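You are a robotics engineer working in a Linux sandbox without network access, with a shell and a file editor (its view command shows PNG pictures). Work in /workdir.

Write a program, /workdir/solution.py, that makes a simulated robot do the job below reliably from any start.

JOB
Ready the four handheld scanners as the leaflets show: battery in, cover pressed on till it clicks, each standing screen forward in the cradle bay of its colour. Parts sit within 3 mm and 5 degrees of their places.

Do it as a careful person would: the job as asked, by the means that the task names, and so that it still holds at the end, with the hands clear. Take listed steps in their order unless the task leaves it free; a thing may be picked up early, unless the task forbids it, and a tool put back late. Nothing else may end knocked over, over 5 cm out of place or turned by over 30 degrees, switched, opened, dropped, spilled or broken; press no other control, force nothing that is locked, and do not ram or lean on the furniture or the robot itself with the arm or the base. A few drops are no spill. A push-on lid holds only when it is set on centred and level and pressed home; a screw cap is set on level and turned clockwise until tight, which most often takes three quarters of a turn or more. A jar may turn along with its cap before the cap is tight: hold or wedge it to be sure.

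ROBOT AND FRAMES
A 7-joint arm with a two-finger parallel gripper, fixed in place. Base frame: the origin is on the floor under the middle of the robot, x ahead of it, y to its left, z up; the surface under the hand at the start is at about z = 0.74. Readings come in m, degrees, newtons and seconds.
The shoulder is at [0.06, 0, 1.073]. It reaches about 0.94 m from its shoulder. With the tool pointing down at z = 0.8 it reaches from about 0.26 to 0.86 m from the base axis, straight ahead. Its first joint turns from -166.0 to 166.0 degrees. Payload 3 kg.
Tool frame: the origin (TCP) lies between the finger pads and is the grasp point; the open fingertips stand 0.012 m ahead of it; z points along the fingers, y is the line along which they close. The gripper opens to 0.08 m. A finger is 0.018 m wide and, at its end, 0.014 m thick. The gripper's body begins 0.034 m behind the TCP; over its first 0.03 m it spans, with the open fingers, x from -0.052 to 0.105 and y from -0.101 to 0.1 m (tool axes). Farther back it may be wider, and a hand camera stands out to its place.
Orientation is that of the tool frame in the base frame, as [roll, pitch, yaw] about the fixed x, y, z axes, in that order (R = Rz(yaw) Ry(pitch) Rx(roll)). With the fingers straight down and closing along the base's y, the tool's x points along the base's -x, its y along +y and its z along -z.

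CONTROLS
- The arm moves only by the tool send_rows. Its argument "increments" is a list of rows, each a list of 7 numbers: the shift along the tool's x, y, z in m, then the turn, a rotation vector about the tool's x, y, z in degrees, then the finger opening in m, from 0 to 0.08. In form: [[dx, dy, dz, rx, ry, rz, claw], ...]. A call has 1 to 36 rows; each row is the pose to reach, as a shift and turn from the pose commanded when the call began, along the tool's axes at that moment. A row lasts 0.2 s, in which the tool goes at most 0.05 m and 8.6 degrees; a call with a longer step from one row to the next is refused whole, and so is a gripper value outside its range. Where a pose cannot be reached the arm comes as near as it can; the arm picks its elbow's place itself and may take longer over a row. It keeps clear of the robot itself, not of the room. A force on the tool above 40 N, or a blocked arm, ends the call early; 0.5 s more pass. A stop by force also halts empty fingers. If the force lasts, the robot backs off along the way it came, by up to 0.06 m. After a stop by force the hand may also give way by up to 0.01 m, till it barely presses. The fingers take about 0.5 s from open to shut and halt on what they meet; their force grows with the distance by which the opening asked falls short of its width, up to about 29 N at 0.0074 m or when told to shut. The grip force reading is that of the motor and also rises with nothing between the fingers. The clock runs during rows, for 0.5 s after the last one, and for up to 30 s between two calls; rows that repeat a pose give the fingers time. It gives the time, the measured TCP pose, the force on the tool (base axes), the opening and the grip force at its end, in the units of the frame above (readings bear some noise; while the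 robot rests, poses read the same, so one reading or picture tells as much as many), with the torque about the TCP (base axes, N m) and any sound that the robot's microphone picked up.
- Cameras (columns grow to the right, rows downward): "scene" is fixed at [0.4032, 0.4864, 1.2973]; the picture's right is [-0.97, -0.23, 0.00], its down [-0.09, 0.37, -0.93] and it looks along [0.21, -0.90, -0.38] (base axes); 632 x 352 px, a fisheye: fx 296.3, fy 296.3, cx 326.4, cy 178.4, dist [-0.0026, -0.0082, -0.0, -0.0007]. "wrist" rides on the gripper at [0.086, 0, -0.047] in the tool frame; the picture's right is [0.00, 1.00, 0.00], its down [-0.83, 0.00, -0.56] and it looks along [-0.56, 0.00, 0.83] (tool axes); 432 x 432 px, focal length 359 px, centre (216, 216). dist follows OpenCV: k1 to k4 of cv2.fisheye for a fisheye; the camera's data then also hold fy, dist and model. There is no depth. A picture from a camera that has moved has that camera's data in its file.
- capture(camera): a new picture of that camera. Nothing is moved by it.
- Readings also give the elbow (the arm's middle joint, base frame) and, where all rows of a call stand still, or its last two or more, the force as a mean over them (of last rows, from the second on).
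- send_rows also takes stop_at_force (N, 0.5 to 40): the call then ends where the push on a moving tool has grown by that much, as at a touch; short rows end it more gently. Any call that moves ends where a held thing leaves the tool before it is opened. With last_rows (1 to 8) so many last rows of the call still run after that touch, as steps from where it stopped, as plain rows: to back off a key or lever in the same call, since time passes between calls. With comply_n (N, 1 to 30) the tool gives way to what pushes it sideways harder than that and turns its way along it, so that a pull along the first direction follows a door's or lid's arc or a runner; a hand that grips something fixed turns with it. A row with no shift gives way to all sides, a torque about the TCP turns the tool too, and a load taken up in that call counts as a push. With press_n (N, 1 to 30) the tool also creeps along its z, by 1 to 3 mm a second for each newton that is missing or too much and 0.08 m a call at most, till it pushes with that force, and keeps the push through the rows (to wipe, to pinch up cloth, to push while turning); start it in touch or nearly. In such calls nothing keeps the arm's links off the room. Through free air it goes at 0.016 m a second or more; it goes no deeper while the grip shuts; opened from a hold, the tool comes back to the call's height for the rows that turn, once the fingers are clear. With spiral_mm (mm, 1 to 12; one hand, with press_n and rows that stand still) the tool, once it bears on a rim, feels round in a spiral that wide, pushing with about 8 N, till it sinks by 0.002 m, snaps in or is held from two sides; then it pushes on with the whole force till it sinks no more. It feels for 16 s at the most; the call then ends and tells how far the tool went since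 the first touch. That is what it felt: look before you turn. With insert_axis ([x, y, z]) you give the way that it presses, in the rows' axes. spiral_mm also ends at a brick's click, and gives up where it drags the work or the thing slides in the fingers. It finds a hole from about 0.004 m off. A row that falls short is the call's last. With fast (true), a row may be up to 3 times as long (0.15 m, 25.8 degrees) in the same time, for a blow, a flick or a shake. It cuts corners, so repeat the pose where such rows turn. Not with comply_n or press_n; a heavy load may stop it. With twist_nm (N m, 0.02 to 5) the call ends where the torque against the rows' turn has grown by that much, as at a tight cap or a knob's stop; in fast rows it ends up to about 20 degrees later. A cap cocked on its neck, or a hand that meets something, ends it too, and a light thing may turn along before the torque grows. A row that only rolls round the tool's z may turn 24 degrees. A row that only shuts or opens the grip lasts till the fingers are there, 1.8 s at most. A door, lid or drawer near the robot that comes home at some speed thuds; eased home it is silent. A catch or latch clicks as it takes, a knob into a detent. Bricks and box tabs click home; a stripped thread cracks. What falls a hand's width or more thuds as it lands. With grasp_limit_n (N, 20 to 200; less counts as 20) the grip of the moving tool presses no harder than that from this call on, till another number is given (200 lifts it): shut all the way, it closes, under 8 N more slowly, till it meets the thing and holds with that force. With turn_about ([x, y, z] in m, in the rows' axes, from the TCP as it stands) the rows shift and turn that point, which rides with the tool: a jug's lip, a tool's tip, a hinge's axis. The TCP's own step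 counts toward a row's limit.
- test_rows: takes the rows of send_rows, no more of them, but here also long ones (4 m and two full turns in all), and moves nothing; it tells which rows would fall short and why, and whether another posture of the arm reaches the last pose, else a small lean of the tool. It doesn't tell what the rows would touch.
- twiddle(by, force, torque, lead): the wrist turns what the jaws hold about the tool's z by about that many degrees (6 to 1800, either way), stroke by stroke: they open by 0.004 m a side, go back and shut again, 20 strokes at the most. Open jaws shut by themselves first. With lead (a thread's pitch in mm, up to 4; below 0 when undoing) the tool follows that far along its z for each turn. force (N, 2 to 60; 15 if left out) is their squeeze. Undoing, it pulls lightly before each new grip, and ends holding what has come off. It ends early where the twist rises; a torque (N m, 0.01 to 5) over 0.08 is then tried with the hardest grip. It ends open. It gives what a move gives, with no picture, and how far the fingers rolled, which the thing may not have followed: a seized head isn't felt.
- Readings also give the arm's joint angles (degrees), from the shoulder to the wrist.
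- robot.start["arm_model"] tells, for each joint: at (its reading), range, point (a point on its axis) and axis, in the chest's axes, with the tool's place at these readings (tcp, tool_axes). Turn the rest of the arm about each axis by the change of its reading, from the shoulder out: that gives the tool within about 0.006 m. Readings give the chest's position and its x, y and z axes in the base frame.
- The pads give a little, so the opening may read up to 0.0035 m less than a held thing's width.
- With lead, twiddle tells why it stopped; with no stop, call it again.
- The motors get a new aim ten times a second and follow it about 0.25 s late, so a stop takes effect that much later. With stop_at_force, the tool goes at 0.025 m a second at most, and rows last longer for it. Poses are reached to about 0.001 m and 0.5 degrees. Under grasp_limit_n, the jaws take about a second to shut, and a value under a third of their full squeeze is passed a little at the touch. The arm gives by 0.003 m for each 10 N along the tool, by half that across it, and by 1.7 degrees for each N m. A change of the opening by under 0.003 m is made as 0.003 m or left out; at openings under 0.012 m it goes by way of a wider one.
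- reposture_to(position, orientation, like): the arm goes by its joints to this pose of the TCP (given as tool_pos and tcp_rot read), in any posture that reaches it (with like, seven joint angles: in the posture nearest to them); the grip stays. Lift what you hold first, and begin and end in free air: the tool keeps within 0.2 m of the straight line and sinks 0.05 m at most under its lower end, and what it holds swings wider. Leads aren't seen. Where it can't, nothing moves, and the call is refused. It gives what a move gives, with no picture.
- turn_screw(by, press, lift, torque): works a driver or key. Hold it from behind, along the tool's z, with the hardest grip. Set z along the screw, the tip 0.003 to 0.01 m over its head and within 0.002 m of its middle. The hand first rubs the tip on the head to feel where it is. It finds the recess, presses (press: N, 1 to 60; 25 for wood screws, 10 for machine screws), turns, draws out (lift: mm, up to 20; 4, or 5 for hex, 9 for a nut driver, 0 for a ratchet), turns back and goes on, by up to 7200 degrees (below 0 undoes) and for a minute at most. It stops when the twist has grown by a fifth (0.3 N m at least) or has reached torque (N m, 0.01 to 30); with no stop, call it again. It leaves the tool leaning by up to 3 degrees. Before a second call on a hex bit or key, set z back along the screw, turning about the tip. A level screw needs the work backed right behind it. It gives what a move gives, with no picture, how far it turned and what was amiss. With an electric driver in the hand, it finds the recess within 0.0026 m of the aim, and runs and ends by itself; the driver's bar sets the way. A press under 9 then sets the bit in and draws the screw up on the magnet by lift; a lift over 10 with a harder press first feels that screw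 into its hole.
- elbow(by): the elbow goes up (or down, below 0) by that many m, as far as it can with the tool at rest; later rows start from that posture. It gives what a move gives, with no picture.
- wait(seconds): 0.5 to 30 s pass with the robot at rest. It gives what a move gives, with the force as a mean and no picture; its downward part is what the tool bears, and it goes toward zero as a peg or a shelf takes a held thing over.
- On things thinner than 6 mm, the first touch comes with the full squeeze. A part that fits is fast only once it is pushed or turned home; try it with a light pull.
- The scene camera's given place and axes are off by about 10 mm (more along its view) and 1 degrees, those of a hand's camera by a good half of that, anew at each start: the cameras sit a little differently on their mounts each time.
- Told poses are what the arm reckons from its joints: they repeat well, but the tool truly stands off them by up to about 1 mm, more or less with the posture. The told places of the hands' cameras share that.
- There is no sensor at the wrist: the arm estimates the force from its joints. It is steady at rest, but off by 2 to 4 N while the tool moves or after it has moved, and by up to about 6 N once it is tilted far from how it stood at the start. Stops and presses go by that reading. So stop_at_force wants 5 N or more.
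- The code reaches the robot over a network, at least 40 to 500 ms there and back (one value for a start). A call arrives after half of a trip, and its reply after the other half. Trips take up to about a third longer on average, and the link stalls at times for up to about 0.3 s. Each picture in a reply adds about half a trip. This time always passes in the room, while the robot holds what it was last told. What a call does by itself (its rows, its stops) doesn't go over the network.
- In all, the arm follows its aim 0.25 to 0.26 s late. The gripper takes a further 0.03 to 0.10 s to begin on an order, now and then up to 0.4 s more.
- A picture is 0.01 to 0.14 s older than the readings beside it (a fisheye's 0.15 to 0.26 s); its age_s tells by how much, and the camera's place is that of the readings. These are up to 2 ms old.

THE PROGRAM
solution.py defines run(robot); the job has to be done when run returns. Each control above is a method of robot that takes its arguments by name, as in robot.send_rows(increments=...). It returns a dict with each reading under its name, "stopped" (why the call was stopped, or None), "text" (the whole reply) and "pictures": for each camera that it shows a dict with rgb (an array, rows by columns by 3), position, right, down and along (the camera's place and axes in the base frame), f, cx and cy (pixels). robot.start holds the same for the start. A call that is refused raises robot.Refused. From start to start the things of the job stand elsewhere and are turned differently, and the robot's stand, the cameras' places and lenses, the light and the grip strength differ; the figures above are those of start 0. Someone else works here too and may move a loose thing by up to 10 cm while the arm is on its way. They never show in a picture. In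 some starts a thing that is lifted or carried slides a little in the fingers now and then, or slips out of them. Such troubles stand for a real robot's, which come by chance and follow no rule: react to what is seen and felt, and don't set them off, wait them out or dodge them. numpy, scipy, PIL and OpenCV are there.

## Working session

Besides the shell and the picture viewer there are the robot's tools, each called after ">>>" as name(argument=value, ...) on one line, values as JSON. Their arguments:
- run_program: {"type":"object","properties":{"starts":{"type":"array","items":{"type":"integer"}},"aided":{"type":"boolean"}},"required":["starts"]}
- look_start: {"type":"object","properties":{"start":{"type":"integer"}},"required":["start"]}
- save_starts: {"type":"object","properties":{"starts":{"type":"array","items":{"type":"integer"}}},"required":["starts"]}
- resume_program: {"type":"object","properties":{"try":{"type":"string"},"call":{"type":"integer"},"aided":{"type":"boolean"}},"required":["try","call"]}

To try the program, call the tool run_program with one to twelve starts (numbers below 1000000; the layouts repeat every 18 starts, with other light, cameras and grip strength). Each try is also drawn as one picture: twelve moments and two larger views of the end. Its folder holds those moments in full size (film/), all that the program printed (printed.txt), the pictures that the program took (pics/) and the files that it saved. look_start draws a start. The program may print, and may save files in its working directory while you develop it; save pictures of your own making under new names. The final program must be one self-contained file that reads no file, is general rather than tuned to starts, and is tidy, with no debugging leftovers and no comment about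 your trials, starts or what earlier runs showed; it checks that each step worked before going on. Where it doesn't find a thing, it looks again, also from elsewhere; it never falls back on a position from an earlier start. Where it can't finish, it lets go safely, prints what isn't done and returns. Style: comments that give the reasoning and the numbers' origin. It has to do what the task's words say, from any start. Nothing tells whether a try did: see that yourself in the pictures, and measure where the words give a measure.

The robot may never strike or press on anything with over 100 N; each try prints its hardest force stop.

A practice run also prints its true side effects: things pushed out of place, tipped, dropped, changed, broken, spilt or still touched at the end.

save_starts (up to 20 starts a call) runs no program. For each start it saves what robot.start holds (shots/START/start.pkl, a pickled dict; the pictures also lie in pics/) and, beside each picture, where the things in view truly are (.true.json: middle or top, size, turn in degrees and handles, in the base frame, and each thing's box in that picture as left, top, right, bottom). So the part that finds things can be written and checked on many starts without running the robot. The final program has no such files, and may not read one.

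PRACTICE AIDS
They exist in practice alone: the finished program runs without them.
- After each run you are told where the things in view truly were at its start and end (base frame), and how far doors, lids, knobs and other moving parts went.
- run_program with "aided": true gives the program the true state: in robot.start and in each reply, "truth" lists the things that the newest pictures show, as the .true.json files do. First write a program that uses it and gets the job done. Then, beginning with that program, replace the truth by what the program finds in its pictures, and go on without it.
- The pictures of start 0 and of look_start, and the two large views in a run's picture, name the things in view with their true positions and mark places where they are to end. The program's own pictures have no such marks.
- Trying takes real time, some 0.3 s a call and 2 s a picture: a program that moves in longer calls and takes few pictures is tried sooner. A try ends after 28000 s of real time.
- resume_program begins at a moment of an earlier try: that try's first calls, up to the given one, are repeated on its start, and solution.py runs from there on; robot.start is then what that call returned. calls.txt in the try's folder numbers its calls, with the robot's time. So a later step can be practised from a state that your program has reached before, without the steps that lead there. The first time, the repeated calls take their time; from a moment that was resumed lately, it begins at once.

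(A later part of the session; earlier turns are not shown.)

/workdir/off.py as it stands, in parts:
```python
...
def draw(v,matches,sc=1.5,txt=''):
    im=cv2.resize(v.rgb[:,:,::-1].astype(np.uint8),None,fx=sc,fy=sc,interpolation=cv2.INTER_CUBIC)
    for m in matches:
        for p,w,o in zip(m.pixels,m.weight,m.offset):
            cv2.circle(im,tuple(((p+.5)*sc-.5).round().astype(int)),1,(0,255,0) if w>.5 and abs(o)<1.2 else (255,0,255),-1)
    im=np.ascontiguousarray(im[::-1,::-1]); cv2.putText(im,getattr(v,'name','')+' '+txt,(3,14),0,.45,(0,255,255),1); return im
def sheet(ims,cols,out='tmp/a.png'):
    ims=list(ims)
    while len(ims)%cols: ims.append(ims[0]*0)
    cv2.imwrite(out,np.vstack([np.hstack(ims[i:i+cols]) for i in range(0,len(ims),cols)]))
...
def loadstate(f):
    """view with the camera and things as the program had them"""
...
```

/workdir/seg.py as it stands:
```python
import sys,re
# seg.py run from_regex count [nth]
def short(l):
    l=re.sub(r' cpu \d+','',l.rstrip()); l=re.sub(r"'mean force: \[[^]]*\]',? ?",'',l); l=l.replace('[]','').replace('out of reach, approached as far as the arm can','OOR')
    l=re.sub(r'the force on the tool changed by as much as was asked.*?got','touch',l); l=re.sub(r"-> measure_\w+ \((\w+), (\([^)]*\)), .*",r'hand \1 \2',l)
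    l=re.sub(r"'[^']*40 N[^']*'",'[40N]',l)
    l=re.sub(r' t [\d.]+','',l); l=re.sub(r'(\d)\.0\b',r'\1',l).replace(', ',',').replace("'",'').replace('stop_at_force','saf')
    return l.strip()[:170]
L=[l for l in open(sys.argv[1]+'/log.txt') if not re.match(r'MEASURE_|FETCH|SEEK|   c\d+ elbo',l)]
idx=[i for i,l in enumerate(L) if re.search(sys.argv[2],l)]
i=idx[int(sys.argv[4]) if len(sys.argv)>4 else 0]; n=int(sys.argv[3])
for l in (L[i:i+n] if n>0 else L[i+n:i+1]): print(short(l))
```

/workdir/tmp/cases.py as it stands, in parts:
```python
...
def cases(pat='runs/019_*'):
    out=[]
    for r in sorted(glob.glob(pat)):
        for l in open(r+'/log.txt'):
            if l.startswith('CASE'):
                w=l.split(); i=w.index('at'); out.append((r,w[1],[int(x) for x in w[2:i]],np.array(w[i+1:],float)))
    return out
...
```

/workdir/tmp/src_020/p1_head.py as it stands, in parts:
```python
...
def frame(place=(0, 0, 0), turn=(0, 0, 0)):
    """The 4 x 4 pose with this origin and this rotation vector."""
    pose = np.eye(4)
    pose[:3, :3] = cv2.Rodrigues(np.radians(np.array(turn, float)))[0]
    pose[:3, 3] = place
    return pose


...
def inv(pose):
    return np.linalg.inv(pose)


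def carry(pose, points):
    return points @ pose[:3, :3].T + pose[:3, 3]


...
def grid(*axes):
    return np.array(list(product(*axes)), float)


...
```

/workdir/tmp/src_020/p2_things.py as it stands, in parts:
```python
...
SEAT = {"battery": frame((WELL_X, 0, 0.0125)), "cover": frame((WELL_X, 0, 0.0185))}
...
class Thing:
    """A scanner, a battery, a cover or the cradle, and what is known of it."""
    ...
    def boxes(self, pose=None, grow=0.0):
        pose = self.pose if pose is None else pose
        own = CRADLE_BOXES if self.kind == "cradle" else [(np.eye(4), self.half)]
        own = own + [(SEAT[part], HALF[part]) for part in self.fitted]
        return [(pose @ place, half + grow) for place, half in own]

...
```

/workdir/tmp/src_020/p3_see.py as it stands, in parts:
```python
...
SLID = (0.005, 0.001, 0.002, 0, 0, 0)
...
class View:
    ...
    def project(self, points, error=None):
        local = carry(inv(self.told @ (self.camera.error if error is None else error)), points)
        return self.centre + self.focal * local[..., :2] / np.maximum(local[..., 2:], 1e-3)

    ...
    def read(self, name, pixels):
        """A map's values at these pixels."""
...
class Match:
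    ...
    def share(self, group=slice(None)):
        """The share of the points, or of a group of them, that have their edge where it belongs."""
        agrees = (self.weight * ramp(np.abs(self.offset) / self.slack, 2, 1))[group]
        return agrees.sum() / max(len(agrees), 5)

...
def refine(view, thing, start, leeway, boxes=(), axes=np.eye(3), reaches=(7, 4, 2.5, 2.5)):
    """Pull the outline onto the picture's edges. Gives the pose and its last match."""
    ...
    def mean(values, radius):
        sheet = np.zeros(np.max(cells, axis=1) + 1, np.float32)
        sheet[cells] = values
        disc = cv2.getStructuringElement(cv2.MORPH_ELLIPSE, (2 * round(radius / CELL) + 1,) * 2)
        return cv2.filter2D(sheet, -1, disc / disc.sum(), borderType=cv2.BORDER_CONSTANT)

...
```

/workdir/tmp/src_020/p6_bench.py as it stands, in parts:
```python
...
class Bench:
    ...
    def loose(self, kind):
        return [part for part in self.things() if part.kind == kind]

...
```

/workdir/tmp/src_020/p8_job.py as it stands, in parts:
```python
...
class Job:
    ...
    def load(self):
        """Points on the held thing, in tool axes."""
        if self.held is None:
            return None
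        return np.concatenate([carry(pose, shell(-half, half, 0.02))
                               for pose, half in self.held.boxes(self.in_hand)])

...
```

```bash
cd /workdir; grep -h -- '-> calibrate' runs/020_*/log.txt; for r in runs/020_*; do echo $r $(grep 'measure_part (' $r/log.txt | sed 's/.*True, (\(\[[^]]*\]\).*/\1/' | tr -d ' ' | head -9); done; grep -h "check_seat battery" runs/020_*/log.txt | awk '{print $5,$9,$10,$11,$12,$13,$14}' | tr -d '()[]' | column -c 200
```

```text
  -> calibrate (([4.2, 2.1, -1.4], [-0.3, 0.4, -0.2]), (0.7408682897133047))
  -> calibrate (([-1.3, 6.1, -18.1], [0.5, -0.0, 0.1]), (0.7408212103423079))
  -> calibrate (([4.4, 3.3, 4.7], [-0.5, -0.2, 0.1]), (0.7413827268201508))
  -> calibrate (([-1.0, -2.0, -2.8], [-0.5, 0.2, 0.1]), (0.7404495958982789))
  -> calibrate (([-0.1, -0.7, 6.2], [0.6, -0.0, -0.2]), (0.7410359373722779))
  -> calibrate (([3.8, -2.0, 13.9], [0.3, -0.5, -0.3]), (0.7411424405514241))
  -> calibrate (([-6.2, -5.5, -2.7], [-0.3, -0.7, -0.6]), (0.7400529255037034))
  -> calibrate (([4.0, -7.5, 8.6], [-0.5, -0.4, -0.2]), (0.7393113023874842))
  -> calibrate (([2.1, 0.7, 7.8], [-0.3, 0.6, -1.0]), (0.7406109148369093))
  -> calibrate (([5.7, -2.5, 11.9], [0.1, 0.4, -0.3]), (0.7413858562886462))
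  -> calibrate (([-3.7, -0.1, 5.1], [-0.7, 0.4, -1.2]), (0.7407006280383576))
  -> calibrate (([-2.0, 5.4, -4.4], [-0.4, -0.5, 0.1]), (0.7411362288694068))
runs/020_start36 [1.2,1.2,12.9] [0.4,0.7,13.2] [0.7,1.1,12.7] [0.6,1.3,13.8] [-0.5,1.0,7.7] [-0.5,0.2,7.3] [0.2,1.0,8.2] [0.6,1.4,8.3]
runs/020_start37 [1.8,1.0,13.6] [1.2,1.4,13.0] [-0.7,1.4,18.9] [-0.4,1.2,13.1] [0.7,0.7,13.5] [0.6,1.2,8.0] [-0.2,1.1,8.9] [-0.9,1.3,8.4] [0.0,0.0,8.0]
runs/020_start38 [0.6,1.0,14.3] [1.4,0.7,13.3] [1.5,0.1,13.2] [-0.4,1.0,13.3] [0.2,0.7,8.0] [0.1,0.5,7.8] [1.0,0.0,8.5] [-0.7,0.5,7.6]
runs/020_start39 [0.2,-0.1,13.1] [0.0,-1.3,13.4] [0.6,-0.8,17.6] [0.1,-1.0,17.8] [0.9,-0.2,14.3] [-0.1,-0.1,7.9] [-0.7,-0.7,7.9] [0.3,-0.7,9.2] [1.3,-0.2,8.8]
runs/020_start40 [0.1,-0.3,13.1] [0.5,0.2,13.4] [-0.2,-0.3,17.6] [-0.7,-0.5,17.4] [1.1,0.3,17.7] [0.8,0.0,18.0] [1.4,-0.4,7.6] [0.9,0.6,8.1] [1.1,-0.4,7.6]
runs/020_start41 [0.0,0.0,13.0] [0.0,0.0,13.0] [0.0,0.0,13.0] [0.0,0.0,13.0] [0.0,-0.0,8.0] [10.7,1.1,7.8] [0.0,0.0,8.0] [-3.5,-0.6,12.7] [-2.0,0.2,10.7]
runs/020_start42 [0.9,1.0,13.1] [1.4,1.0,13.5] [0.2,0.7,13.2] [1.1,0.8,13.9] [0.7,1.0,14.0] [-0.6,0.9,14.3] [0.2,0.9,8.2] [-0.3,0.9,8.1] [-0.4,1.2,8.2]
runs/020_start43 [2.1,0.8,14.1] [1.0,0.5,14.8] [0.8,0.6,13.9] [2.3,0.8,13.4] [0.9,0.4,8.0] [0.4,0.8,8.5] [0.3,0.5,7.8] [-0.0,0.4,8.2]
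runs/020_start44 [-0.9,1.4,13.6] [-0.0,-0.0,13.0] [-1.4,1.0,16.6] [-1.8,1.3,16.8] [1.0,1.5,13.7] [-1.0,1.4,16.5] [-1.6,1.4,16.9] [0.0,0.0,13.0] [-0.4,1.5,7.9]
runs/020_start45 [-0.5,-0.9,13.0] [0.4,-0.8,13.1] [-0.1,0.1,13.3] [-1.0,-1.2,12.5] [2.0,-1.1,8.1] [-0.7,-1.2,8.0] [0.2,0.1,7.3] [1.0,-1.5,8.4]
runs/020_start46 [0.6,-0.2,12.7] [0.9,0.2,13.5] [-0.5,0.8,13.4] [-0.7,-0.5,13.6] [1.1,-0.2,8.4] [0.9,0.2,8.8] [0.4,0.5,8.5] [0.7,-0.2,8.3]
runs/020_start47 [-1.2,-0.9,13.3] [-1.1,-0.6,13.1] [0.5,-1.1,13.6] [-0.6,-0.9,13.4] [0.7,-0.4,9.0] [0.0,-0.3,8.1] [1.2,-0.9,9.1] [0.1,-0.7,8.7]bash: column: command not found
```

```bash
cd /workdir; cat > tmp/inh.py <<'EOF'
exec(open('/workdir/off.py').read())
# true in-hand poses of parts in aided runs
rows=[]
for r in sorted(glob.glob('runs/01[4-9]_*')):
    L=open(r+'/log.txt').read().split('\n')
    for i,l in enumerate(L):
        if l.startswith('MEASURE_PART'):
            n=[x for x in L[i-4:i] if 'LOOK' in x]
            if not n: continue
            f=r+'/'+n[-1].split()[1]+'.pkl'
            try: v,b=loadstate(f)
            except Exception as e: continue
            if not v.truth or not v.heldname: continue
            p=v.tool@v.in_hand; key={'battery':'blue','cover':'cover'}[v.heldname]
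            c=[t for t in v.truth if key in t['name']]
            if not c: continue
            t=min(c,key=lambda t:np.linalg.norm(p[:3,3]-t['centre']))
            d=carry(inv(v.tool),np.array(t['centre']))*1000
            if np.linalg.norm(d)>40: continue
            rows.append((f,v.heldname,d,t['tilt']))
pickle.dump(rows,open('tmp/inh.pkl','wb'))
print(len(rows))
for f,k,d,tl in rows:
    z0=13 if k=='battery' else 8
    if abs(d[0])>2.2 or abs(d[2]-z0)>2 or tl>1: print(f[5:-4],k,np.round(d-[0,0,z0],1),tl)
EOF
python3 tmp/inh.py
```

```text
207
017_start2/v016 battery [1.1 0.7 3.3] 0
017_start20/v041 cover [-0.4 -0.4  2.1] 0
017_start7/v018 battery [ 1.3 -0.1  4.6] 1
017_start7/v033 battery [ 0.7 -1.1  2.2] 0
018_start1/v035 battery [0.1 0.3 5.7] 0
018_start1/v059 cover [-0.7  0.1  4.3] 1
018_start17/v103 cover [0.5 0.3 2. ] 0
018_start3/v058 cover [-1.1  0.1  0.1] 180
018_start3/v059 cover [-0.3  0.3 -0.1] 180
018_start3/v063 cover [-1.3  0.2 -0.5] 180
018_start3/v064 cover [-1.   0.1 -1.2] 180
018_start3/v068 cover [-0.3 -0.5 -0.3] 180
018_start3/v069 cover [-0.4 -0.2 -0.9] 180
018_start3/v073 cover [-1.4 -0.5  0.2] 180
018_start3/v074 cover [-0.3  0.3  0.1] 180
018_start3/v078 cover [-1.   0.1  0.1] 180
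018_start3/v079 cover [-1.  -0.1  1. ] 179
018_start3/v083 cover [-0.  -0.7 -0.1] 180
018_start3/v084 cover [-0.5 -0.5  0.8] 180
018_start4/v054 cover [ 0.8 -0.2  2.2] 0
019_start13/v018 battery [-0.3 -0.5  5.2] 0
019_start13/v019 battery [-0.1  0.4  5.5] 0
```

```bash
cd /workdir; cat > tmp/inh2.py <<'EOF'
exec(open('/workdir/off.py').read())
rows=[r for r in pickle.load(open('tmp/inh.pkl','rb')) if r[3]<5]
data=[]
for f,k,d,tl in rows:
    v,b=loadstate(f); data.append((f,k,d,v,b))
def old(v,part,in_hand):
    best=-1; tool=v.tool; out=in_hand
    for guess in [frame(x*X)@in_hand for x in (0,-.004,.004,-.008,.008)]:
        pose,m=refine(v,part,tool@guess,(0.005,0.001,0.002,0,0,0),(),tool[:3,:3]); ih=inv(tool)@pose
        if abs(ih[1,3])<0.0015 and m.share()>0.4 and m.quality>best+0.15: out,best=ih,m.quality
    return out,best
def make(lee,gate,gs,margin=0.15):
    def f(v,part,in_hand):
        best=-1; tool=v.tool; out=in_hand
        for guess in [frame(np.array(g)/1000)@in_hand for g in gs]:
            pose,m=refine(v,part,tool@guess,np.r_[np.array(lee)/1000,0,0,0],(),tool[:3,:3]); ih=inv(tool)@pose
            if abs(ih[1,3])<gate and m.share()>0.4 and m.quality>best+margin: out,best=ih,m.quality
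        return out,best
    return f
G0=[(0,0,0),(-4,0,0),(4,0,0),(-8,0,0),(8,0,0)]; G1=[(0,0,0),(0,0,4),(-4,0,0),(4,0,0),(0,0,8)]
V={'old':old,'gate3':make((5,1,2),.003,G0),'z':make((2,2,3),.003,G1),'z1':make((1,2,1),.003,G1),'z2':make((1,2,3),.003,G1)}
for name,fn in V.items():
    E=[]
    for f,k,d,v,b in data:
        nom=v.in_hand.copy(); nom[:3,3]=[0,0,0.013 if k=='battery' else 0.008]
        ih,q=fn(v,Thing(k),nom); E.append((*(ih[:3,3]*1000-d),q,k=='battery',abs(d[2]-nom[2,3]*1000)>2))
    E=np.array(E); pickle.dump(E,open('tmp/E_%s.pkl'%name,'wb'))
    for kk,sel in (('bat',E[:,4]==1),('cov',E[:,4]==0),('slid',E[:,5]==1)):
        e=E[sel]; print(name,kk,len(e),'none',(e[:,3]<0).sum(),'mean',e[:,:3].mean(0).round(2),'sd',e[:,:3].std(0).round(2),'max',np.abs(e[:,:3]).max(0).round(1),'q %.2f'%e[e[:,3]>0,3].mean())
EOF
python3 tmp/inh2.py; python3 seg.py runs/020_start41 '!! SETBACK' -16 0
```

```text
old bat 106 none 0 mean [ 0.43 -0.01 -0.7 ] sd [0.75 0.75 0.53] max [2.  2.  2.2] q 0.72
old cov 89 none 1 mean [ 0.55 -0.07 -0.9 ] sd [0.69 0.71 0.63] max [1.9 1.9 2.9] q 0.77
old slid 10 none 0 mean [ 0.95  0.23 -1.07] sd [0.37 0.79 0.66] max [1.6 2.  2.2] q 0.86
gate3 bat 106 none 0 mean [ 0.43 -0.01 -0.7 ] sd [0.75 0.75 0.53] max [2.  2.  2.2] q 0.72
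gate3 cov 89 none 0 mean [ 0.56 -0.05 -0.9 ] sd [0.7  0.73 0.63] max [1.9 1.9 2.9] q 0.76
gate3 slid 10 none 0 mean [ 0.95  0.23 -1.07] sd [0.37 0.79 0.66] max [1.6 2.  2.2] q 0.86
z bat 106 none 0 mean [ 0.4   0.   -0.67] sd [0.8  0.76 0.59] max [2.8 2.  2.2] q 0.72
z cov 89 none 0 mean [ 0.55 -0.05 -0.9 ] sd [0.7  0.73 0.64] max [1.9 1.9 2.9] q 0.76
z slid 10 none 0 mean [ 0.93  0.23 -1.06] sd [0.37 0.79 0.66] max [1.5 2.  2.2] q 0.86
z1 bat 106 none 0 mean [ 0.36 -0.   -0.63] sd [0.81 0.77 0.65] max [2.7 2.  2.2] q 0.73
z1 cov 89 none 0 mean [ 0.54 -0.05 -0.88] sd [0.69 0.73 0.64] max [2.  1.9 2.7] q 0.77
z1 slid 10 none 0 mean [ 0.97  0.23 -1.12] sd [0.37 0.79 0.61] max [1.6 2.  2.2] q 0.86
z2 bat 106 none 0 mean [ 0.32 -0.   -0.58] sd [0.9  0.77 0.71] max [3.4 2.  2.2] q 0.73
z2 cov 89 none 0 mean [ 0.54 -0.04 -0.89] sd [0.69 0.73 0.64] max [1.9 1.9 2.8] q 0.76
z2 slid 10 none 0 mean [ 0.9   0.23 -1.04] sd [0.36 0.79 0.65] max [1.5 2.  2.1] q 0.87
FIT red scanner cover
SET_DOWN
REACH_FOR cover
SET_DOWN
c122 send 16  [713.6,318.5,836.3] F [0.2,1.1,-0.4] o 0.0797 0.1 q [49,53,-30,81,30,54,46]
LOOK v038 c123
c124 send 2  [712.7,318.7,836.2] F [-0.1,0.8,-0.1] o 0.0598 0 q [49,53,-30,81,30,54,46]
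c125 send 18 {saf: 7} [712.6,318.4,756.2] F [-1,1,-0.5] o 0.0598 0 q [46,61,-27,78,32,49,46]
-> lower [0.2,-0.7,0.6] [0.07,-0]
-> reach_for ([0.726,26.068,0.756,-61.842,0],(0.06),(0.046))
c126 send 2  [713.1,317.7,756] F [-0.7,1.2,-0.3] o 0.0456 28.8 q [46,61,-27,77,31,49,46]
c127 send 4  [712.7,317.5,814.4] F [-0.2,0.6,-0.3] o 0.0456 28.9 q [48,55,-30,80,31,53,46]
LINE_UP red scanner cover
c129 send 18  [334.2,581,818.9] F [-0.8,1.7,-0.1] o 0.0456 28.9 q [57,37,8,106,-7,38,31]
LOOK v039 c130
hand True ([10.7,1.1,7.8],[180,0,0])
!! SETBACK the cover has slid in the fingers
```

```bash
cd /workdir; cat > tmp/inh3.py <<'EOF'
exec(open('/workdir/off.py').read())
ims=[]
for r in sys.argv[1:]:
    L=open(r+'/log.txt').read().split('\n')
    for i,l in enumerate(L):
        if l.startswith('MEASURE_PART'):
            f=r+'/'+[x for x in L[i-4:i] if 'LOOK' in x][-1].split()[1]+'.pkl'
            v,b=loadstate(f); k=v.heldname; nom=v.in_hand.copy(); nom[:3,3]=[0,0,0.013 if k=='battery' else 0.008]; out=[]; ms=[]
            for g in [(0,0,0),(0,0,4),(-4,0,0),(4,0,0),(8,0,0)]:
                pose,m=refine(v,Thing(k),v.tool@frame(np.array(g)/1000)@nom,SLID,(),v.tool[:3,:3]); ms.append(m)
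                out.append('%s %.2f/%.2f'%(np.round(((inv(v.tool)@pose)[:3,3]-nom[:3,3])*1000,1),m.quality,m.share()))
            print(v.name,k[:3],' '.join(out).replace('  ',' ')); ims.append(draw(v,ms[:1],1.5)[100:500,124:524])
sheet(ims,4)
EOF
python3 tmp/inh3.py runs/020_start41
```

```text
v016 bat [ 1.2 1.8 -0.1] 0.60/1.00 [ 1.1 1.8 -0. ] 0.60/1.00 [-3.8 -0. -0. ] 0.07/0.21 [ 1.2 1.8 -0.1] 0.60/1.00 [ 1.2 1.8 -0.1] 0.60/1.00
v020 bat [1.2 1.7 0.3] 0.61/0.95 [1.2 1.7 0.4] 0.60/0.94 [-3.2 -0.1 0. ] 0.07/0.21 [1.2 1.7 0.3] 0.61/0.95 [1.2 1.7 0.3] 0.61/0.95
v024 bat [0.4 1.6 1. ] 0.60/0.94 [0.3 1.6 1.1] 0.60/0.94 [0.5 1.5 0.9] 0.60/0.94 [0.4 1.6 1. ] 0.60/0.94 [0.5 1.5 0.9] 0.60/0.94
v031 bat [0.9 1.6 0.5] 0.62/0.95 [0.9 1.6 0.6] 0.60/0.94 [0.9 1.6 0.5] 0.62/0.95 [1. 1.6 0.5] 0.62/0.95 [1. 1.6 0.5] 0.62/0.95
v035 cov [ 0.7 1.7 -1.4] 0.26/0.77 [0.8 1.8 2.5] 0.11/0.26 [ 0.7 1.7 -1.5] 0.26/0.79 [3. 0.6 0.1] 0.26/0.37 [ 9.7 1.2 -0.7] 0.21/0.20
v039 cov [0.1 1.8 0.3] 0.54/0.84 [0.1 1.8 0.3] 0.54/0.84 [-3.7 -0. -0.7] 0.09/0.27 [0.1 1.8 0.3] 0.54/0.84 [10.7 1.1 -0.2] 0.48/0.46
v043 cov [0.6 1.6 0. ] 0.52/0.79 [0.6 1.6 0.1] 0.53/0.82 [-3.8 -0.5 -1.2] 0.06/0.18 [0.6 1.6 0. ] 0.52/0.79 [11.1 1.6 0.1] 0.41/0.41
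v047 cov [-3.5 -0.6 4.7] 0.37/0.77 [-1.  0.7 2.2] 0.45/0.78 [-3.6 -0.5 0. ] 0.07/0.22 [-0.6 0.9 1.8] 0.49/0.78 [8. 1. 1.6] 0.12/0.09
v048 cov [-1.6 0.4 2.4] 0.31/0.53 [-1.  0.8 1.7] 0.36/0.55 [-3.2 -0.3 0. ] 0.10/0.29 [ 1.1 2. -0.3] 0.38/0.69 [ 8.  1.9 -0.1] 0.15/0.12
v055 cov [ 0.1 1.6 -0.4] 0.44/0.84 [ 0.  1.6 -0.3] 0.43/0.83 [-0.  1.5 -0.2] 0.42/0.83 [ 0.1 1.6 -0.4] 0.44/0.84 [4.2 0.2 1.8] 0.22/0.26
```

View /workdir/tmp/a.png

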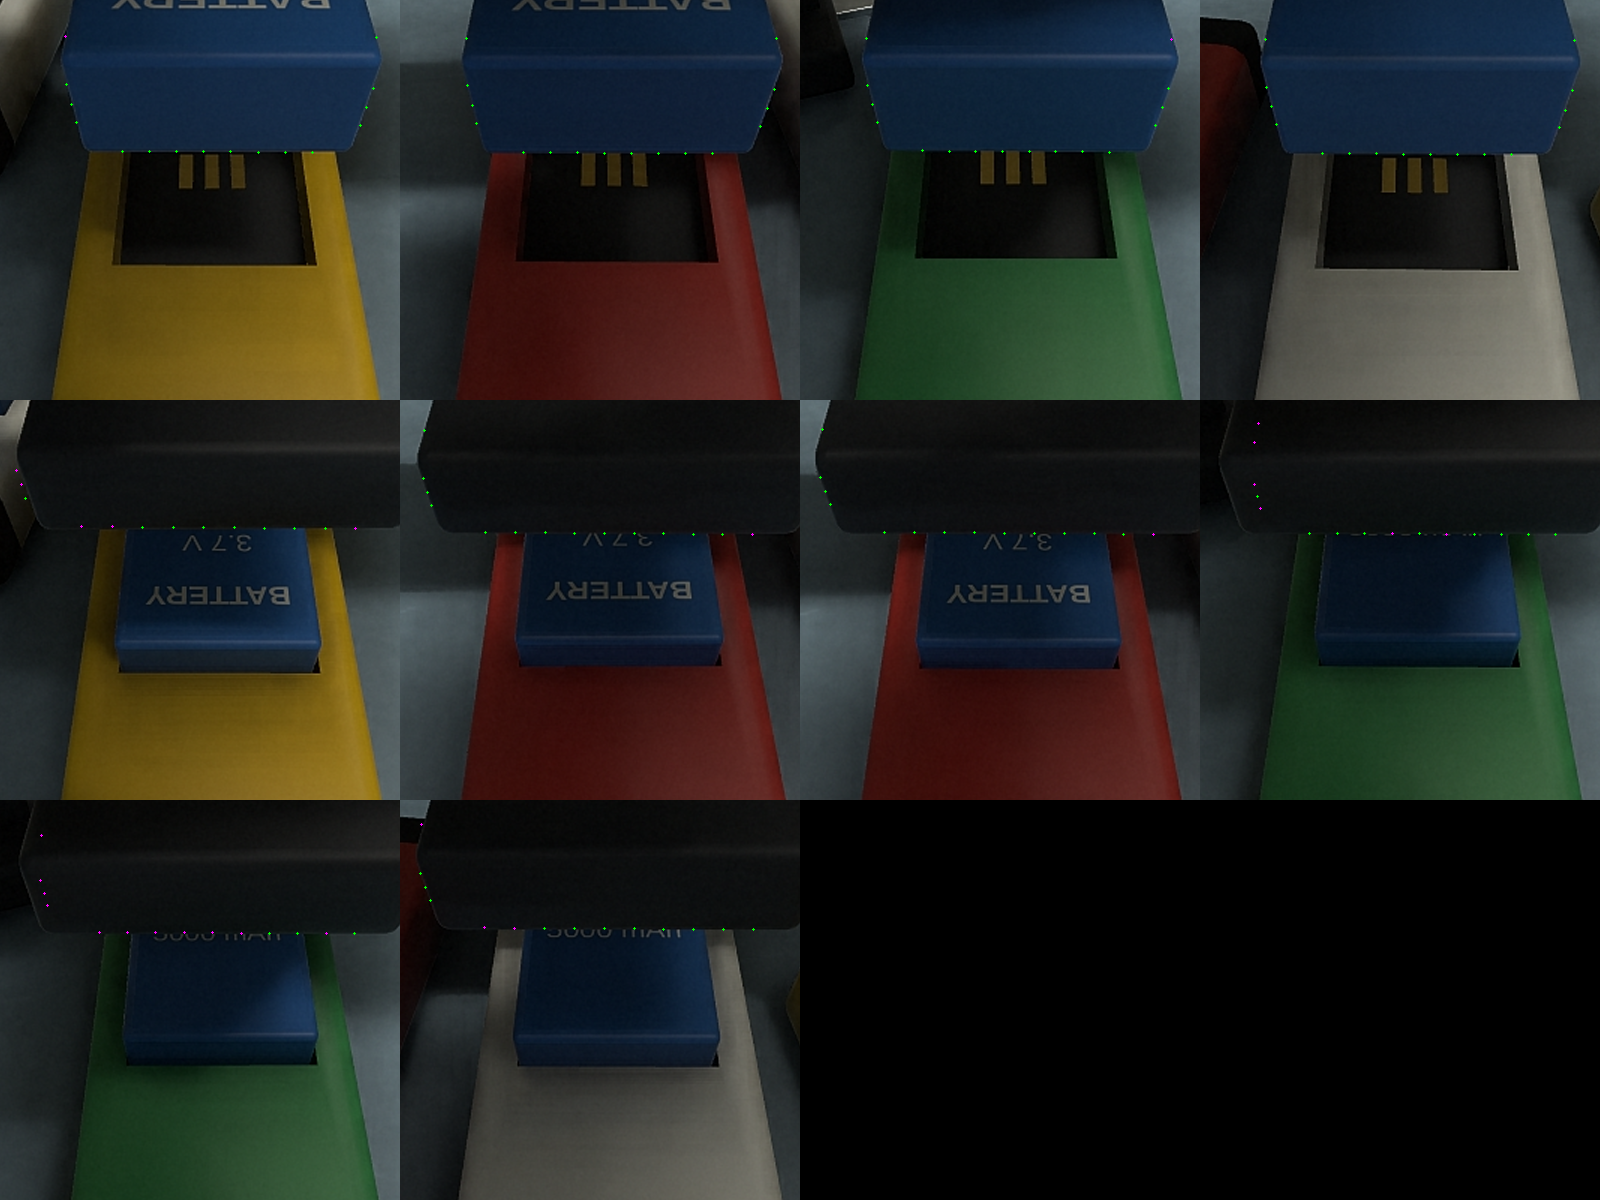

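```bash
cd /workdir; cat > tmp/leaf.py <<'EOF'
exec(open('/workdir/off.py').read())
best=[]
for f in sorted(glob.glob('runs/00[2-7]_*/*.pkl'))+sorted(glob.glob('runs/020_start3[6-9]/v*.pkl')):
    try: d=pickle.load(open(f,'rb')); rgb=d['pictures']['wrist']['rgb']
    except Exception: continue
    g=rgb.astype(float); white=((g.min(2)>110)&(g[...,0]>g[...,2])).mean(); best.append((white,f))
best.sort(reverse=True)
for b in best[:14]: print(b)
EOF
python3 tmp/leaf.py; ls runs/002_start1 runs/003_start0 | head -60
```

```text
(np.float64(0.48807763203017834), 'runs/003_start0/v5.pkl')
(np.float64(0.4865504972565158), 'runs/003_start0/v4.pkl')
(np.float64(0.4827996399176955), 'runs/003_start0/v0.pkl')
(np.float64(0.46699245541838136), 'runs/003_start0/v3.pkl')
(np.float64(0.4607178069272977), 'runs/003_start0/v2.pkl')
(np.float64(0.4490633573388203), 'runs/003_start0/v1.pkl')
(np.float64(0.3047196502057613), 'runs/020_start38/v070.pkl')
(np.float64(0.30352473422496573), 'runs/020_start36/v084.pkl')
(np.float64(0.29461912722908096), 'runs/020_start38/v061.pkl')
(np.float64(0.28972693758573387), 'runs/020_start36/v088.pkl')
(np.float64(0.28947509430727025), 'runs/020_start37/v081.pkl')
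(np.float64(0.28243955761316875), 'runs/020_start38/v075.pkl')
(np.float64(0.2778742283950617), 'runs/020_start38/v055.pkl')
(np.float64(0.2610382373113855), 'runs/020_start37/v085.pkl')
runs/002_start1:
pics

runs/003_start0:
calls.txt
film
film.png
pics
printed.txt
solution.py
v0.pkl
v1.pkl
v10.pkl
v11.pkl
v12.pkl
v2.pkl
v3.pkl
v4.pkl
v5.pkl
v6.pkl
v7.pkl
v8.pkl
v9.pkl
```

```bash
cd /workdir; python3 - <<'EOF'
import pickle,cv2,numpy as np
ims=[]
for k in (0,1,2,3,4,5):
    rgb=pickle.load(open('runs/003_start0/v%d.pkl'%k,'rb'))['pictures']['wrist']['rgb']
    ims.append(cv2.resize(np.ascontiguousarray(rgb[::-1,::-1,::-1]),None,fx=1.5,fy=1.5,interpolation=cv2.INTER_CUBIC))
cv2.imwrite('tmp/a.png',np.vstack([np.hstack(ims[:3]),np.hstack(ims[3:])]))
EOF
```

```text
(no output)
```

View /workdir/tmp/a.png

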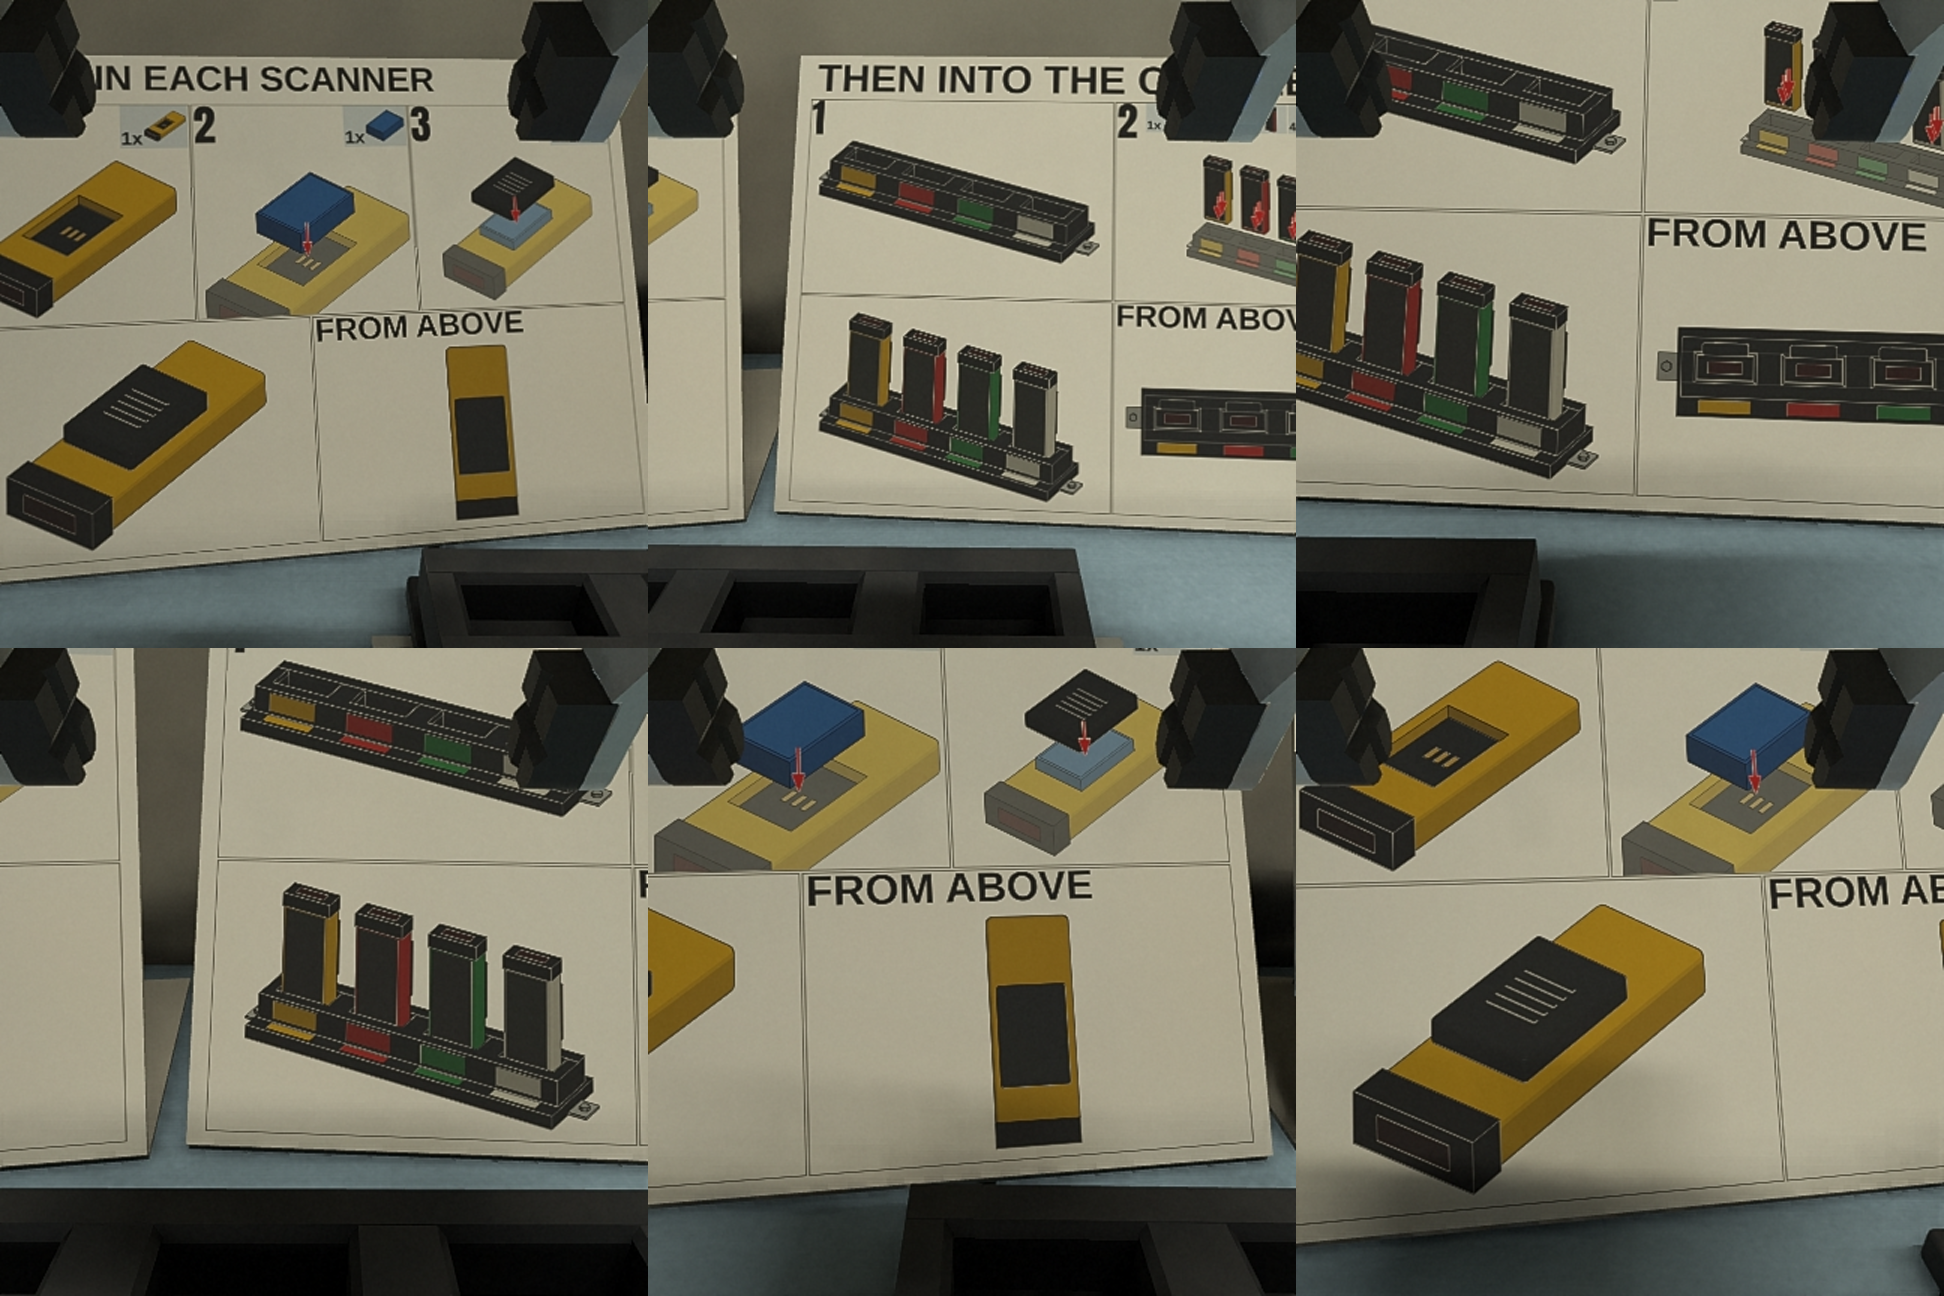

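```bash
cd /workdir; for n in 3 4; do python3 seg.py runs/020_start37 '!! SETBACK' -7 $n | cut -c1-200; echo; done; python3 seg.py runs/020_start37 '!! SETBACK' 12 3;  grep -h -B1 'slipped' runs/020_*/log.txt | grep -o "left the.*\|stopped in row [0-9]*\|send [0-9]*" | paste -sd' '
```

```text
LOOK v066 c242
c243 send 2  [650.3,143.1,836.9] F [1.5,0.2,1.2] o 0.0699 0 q [8,30,6,114,-5,36,26]
c244 send 17 {saf: 7} [649.8,143.4,757.3] F [0.1,0.3,1.1] o 0.0699 0.1 q [9,40,5,112,-6,29,26]
-> lower [0.2,0,-0] [0.16,-0.2]
-> reach_for ([0.607,13.668,0.757,-22.128,0],(0.0694),(0.0554))
c245 send 2  [649.6,142.9,757.4] F [0.2,-0.3,1] o 0.0558 24.1 q [9,40,5,112,-6,29,26]
c246 send 4  [649.6,142.7,816] F [1.1,0.3,0.6] o 0.0018 0.5 q [8,32,6,114,-5,34,26] [stopped in row 4: the held thing left the tool; the commanded pose is now the measure
!! SETBACK the red scanner slipped out of the fingers

c302 send 2  [596.6,135.1,754.4] F [0.9,-0.2,-0.3] o 0.059 0.1 q [-22,41,32,121,-45,30,-149]
c303 send 2  [596.6,135,754.4] F [0.9,-0.3,-0.3] o 0.0562 5 q [-22,41,32,121,-45,30,-149]
c304 send 2  [596.6,135,754.4] F [1,-0.5,-0.4] o 0.059 0.2 q [-22,41,32,121,-45,30,-149]
c305 send 2  [596.6,135,754.4] F [0.9,-0.4,-0.4] o 0.0562 5 q [-22,41,32,121,-45,30,-149]
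c306 send 2  [596.6,135.1,754.4] F [1,-0.4,-0.3] o 0.059 0.1 q [-22,41,32,121,-45,30,-149]
c307 send 2  [596.6,135,754.4] F [0.9,-0.4,-0.5] o 0.0562 7.3 q [-22,41,32,121,-45,30,-149]
c308 send 19  [586,132.5,803.6] F [2.2,-0.1,0.5] o 0.0539 0.1 q [-26,38,40,117,-33,49,-158] [stopped in row 6: the held thing left the tool; the commanded pose is now the
!! SETBACK the red scanner slipped out of the fingers

!! SETBACK the red scanner slipped out of the fingers
RECOVER
c247 send 3  [649.3,142.8,840.5] F [0.8,1,0.6] o 0 18.7 q [8,29,6,115,-5,36,25]
c248 send 8  [596.7,129.5,991.3] F [1.5,-0.5,1.2] o 0 18.7 q [3,12,11,113,-2,67,2]
LOOK v067 c249
fit in_berth red scanner q 0.00 seen 0.35 d ([-0,1.5,-0.5],[-0.4,0.3,0.8])
-> seek
SET_DOWN
SHIFT red scanner
REACH_FOR red scanner
SET_DOWN
c250 send 8  [648,139.7,837.6] F [0.9,0.1,0.8] o 0.0798 0.1 q [8,29,6,115,-5,35,26]
send 23 stopped in row 7 left the tool; the commanded pose is now the measured one'] send 4 stopped in row 4 left the tool; the commanded pose is now the measured one'] send 4 stopped in row 4 left the tool; the commanded pose is now the measured one'] send 19 stopped in row 6 left the tool; the commanded pose is now the measured one'] send 4 stopped in row 4 left the tool; the commanded pose is now the measured one'] send 4 stopped in row 4 left the tool; the commanded pose is now the measured one'] send 17 stopped in row 11 left the tool; the commanded pose is now the measured one']
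```

```bash
cd /workdir; python3 tmp/cases.py; cat > tmp/face.py <<'EOF'
exec(open('/workdir/off.py').read())
# last looks before gripping a part: texture of its upper face
out=[]
for r in sorted(glob.glob('runs/01[6-9]_*'))+sorted(glob.glob('runs/020_*')):
    L=open(r+'/log.txt').read().split('\n'); kind=None; last=None
    for l in L:
        if l.startswith('REACH_FOR'): kind=l.split()[1]
        if 'LOOK' in l: last=l.split()[1]
        if '-> reach_for' in l and kind in SEAT: out.append((r+'/'+last+'.pkl',kind))
for r in sorted(glob.glob('runs/019_*')): pass
res=[]
for f,kind in out:
    v,b=loadstate(f); ps=b.loose(kind)
    if not ps: continue
    p=min(ps,key=lambda p:np.linalg.norm(p.pose[:3,3]-carry(v.tool,0.09*Z))); pose,m=refine(v,p,p.pose,b.camera.lying,b.boxes([p]))
    tl=0
    if v.truth:
        t=min(v.truth,key=lambda t:np.linalg.norm(pose[:3,3]-t['centre'])); tl=t['tilt']
    h=p.half; xs=np.arange(-h[0],h[0],0.0005); ys=np.arange(-h[1],h[1],0.0005)
    im=v.read('rgb',v.project(carry(pose,grid(xs,ys,[h[2]])))).reshape(len(xs),len(ys),3)
    res.append((f,kind,tl,im,m.quality))
pickle.dump(res,open('tmp/face.pkl','wb')); print(len(res),[(r[0][5:],r[1],r[2]) for r in res if r[2]>3])
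EOF
python3 tmp/face.py
```

```text
cover 0:21/24/37 3:54/6/0 4:7/23/25 8:65/6/180 9:18/18/34 12:112/6/180 14:14/23/25 17:9/25/29 20:38/15/156 21:0/30/0 25:30/18/33 26:0/30/0 29:8/35/14 32:1/30/0 33:1/30/0 35:74/6/180 38:9/23/26 39:41/23/90 43:6/30/0 44:51/6/180 47:56/6/0 50:10/20/22 51:29/6/0 54:60/6/180 57:1/30/0 58:29/18/146 60:0/39/0 62:53/6/180 63:1/30/0 65:47/18/33 68:1/18/22 69:0/30/0
battery 1:1/32/0 2:0/49/0 6:12/8/180 7:2/32/0 13:73/8/180 18:62/8/180 19:0/32/0 24:27/19/45 30:42/8/180 31:7/40/15 36:53/8/180 37:78/8/180 41:7/32/0 42:65/10/177 48:20/32/0 49:64/8/180 55:21/8/180 56:54/8/180 61:8/32/0 66:81/8/180 67:1/32/0
scanner 5:137/28/90 10:12/75/90 11:141/12/180 15:106/28/13 16:13/75/90 22:90/25/10 23:129/12/0 27:69/70/170 28:- 34:9/75/90 40:4/48/148 45:21/99/90 46:15/75/90 52:12/75/90 53:118/12/0 59:8/75/90 64:85/39/160 70:17/75/90 71:93/20/162
587 [('018_start1/v048.pkl', 'cover', 14), ('018_start10/v027.pkl', 'battery', 43), ('018_start3/v054.pkl', 'cover', 180), ('018_start3/v057.pkl', 'cover', 180), ('018_start3/v062.pkl', 'cover', 180), ('018_start3/v067.pkl', 'cover', 180), ('018_start3/v072.pkl', 'cover', 180), ('018_start3/v077.pkl', 'cover', 180), ('018_start3/v082.pkl', 'cover', 180)]
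```

```bash
cd /workdir; cat > tmp/face2.py <<'EOF'
exec(open('/workdir/off.py').read())
res=pickle.load(open('tmp/face.pkl','rb')); rng=np.random.default_rng(1)
def cell(r):
    im=r[3]; im=im/np.median(im)*90; im=cv2.resize(np.clip(im,0,255).astype(np.uint8)[...,::-1],(92,132)); return cv2.copyMakeBorder(im,2,2,2,2,cv2.BORDER_CONSTANT,value=(0,0,255) if r[2]>90 else (0,0,0))
cov=[r for r in res if r[1]=='cover' and r[2]<3]; bat=[r for r in res if r[1]=='battery' and r[2]<3]; up=[r for r in res if r[2]>90]
ims=[cell(r) for r in up]+[cell(cov[i]) for i in rng.choice(len(cov),35,False)]+[cell(bat[i]) for i in rng.choice(len(bat),14,False)]
sheet(ims,14)
EOF
python3 tmp/face2.py
```

```text
(no output)
```

View /workdir/tmp/a.png

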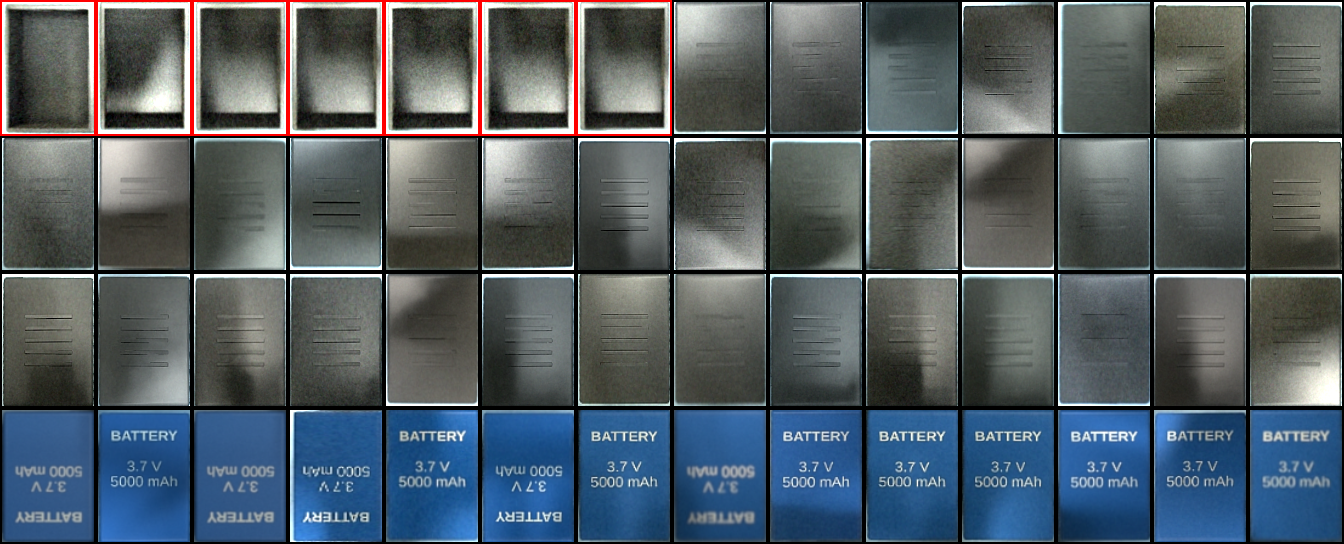

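```bash
cd /workdir; cat > tmp/face3.py <<'EOF'
__name__='x'; exec(open('/workdir/tmp/cases.py').read())
res=pickle.load(open('tmp/face.pkl','rb'))
def stat(im,kind):
    if kind=='battery':
        r=np.log((im[10:-10,10:-10,0]+4)/(im[10:-10,10:-10,2]+4)); return np.percentile(r,95)-np.median(r)
    g=np.log(im.mean(2)+2); out=[]
    for a in (g[14:-14],g[14:-14,::-1],g.T[14:-14],g.T[14:-14,::-1]): out.append(np.median(a[:,3]-a[:,9]))
    return np.mean(out)
for kind in SEAT:
    s=np.array([stat(r[3],kind) for r in res if r[1]==kind and r[2]<3]); print(kind,len(s),np.percentile(s,[0,1,5,50,95,99,100]).round(2),[round(stat(r[3],kind),2) for r in res if r[1]==kind and r[2]>90])
for i,c in enumerate(cases()):
    views,b,m,ts=load(c)
    if m.kind=='scanner' or not ts or ts[0]['tilt'] not in (0,180) : continue
    t=ts[0]; out=[]
    for v in views:
        pose,mt=refine(v,m,frame(t['centre'],t['yaw']*Z),b.camera.lying,b.boxes(grow=-0.001))
        h=m.half; xs=np.arange(-h[0],h[0],0.0005); ys=np.arange(-h[1],h[1],0.0005)
        im=v.read('rgb',v.project(carry(pose,grid(xs,ys,[h[2]])))).reshape(len(xs),len(ys),3)
        out.append('%.2f(%.1f)'%(stat(im,m.kind),mt.quality))
    if t['tilt']==180: print(i,m.kind,t['tilt'],*out)
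EOF
python3 tmp/face3.py
```

```text
battery 306 [0.07 0.69 0.82 0.95 1.05 1.1  1.13] []
cover 272 [-0.16 -0.09 -0.06  0.05  0.19  0.22  0.25] [np.float32(1.16), np.float32(1.19), np.float32(1.33), np.float32(1.27), np.float32(1.29), np.float32(1.29), np.float32(1.26)]
6 battery 180 0.64(0.0) 0.66(0.4) 0.83(0.0) 0.63(0.0)
8 cover 180 0.01(0.1) 0.16(0.1) 0.09(0.1) -0.19(0.3)
12 cover 180 0.18(0.4) -0.27(0.4) 0.09(0.1) 0.09(0.4)
13 battery 180 0.55(0.0) 0.54(0.0) 0.77(0.2) 0.63(0.1)
18 battery 180 0.64(0.1) 0.69(0.0) 0.77(0.4) 0.57(0.2)
30 battery 180 0.68(0.1) 0.76(0.3) 0.41(0.3) 0.52(0.1)
35 cover 180 0.20(0.1) -0.02(0.3) 0.24(0.4) 0.07(0.2)
36 battery 180 0.47(0.1) 0.52(0.1) 0.74(0.4) 0.54(0.1)
37 battery 180 0.56(0.1) 0.63(0.4) 0.68(0.1) 0.43(0.1)
44 cover 180 0.12(0.3) 0.33(0.4) -0.02(0.2) 0.58(0.4)
49 battery 180 0.44(0.0) 0.57(0.2) 0.66(0.1) 0.67(0.0)
54 cover 180 0.31(0.4) 0.04(0.2) -0.10(0.3) 0.56(0.4)
55 battery 180 0.57(0.1) 0.66(0.2) 0.75(0.2) 0.58(0.1)
56 battery 180 0.57(0.1) 0.62(0.1) 0.67(0.1) 0.58(0.1)
62 cover 180 0.11(0.4) 0.55(0.4) 0.42(0.2) 0.18(0.4)
66 battery 180 0.40(0.0) 0.56(0.2) 0.64(0.0) 0.69(0.3)
```

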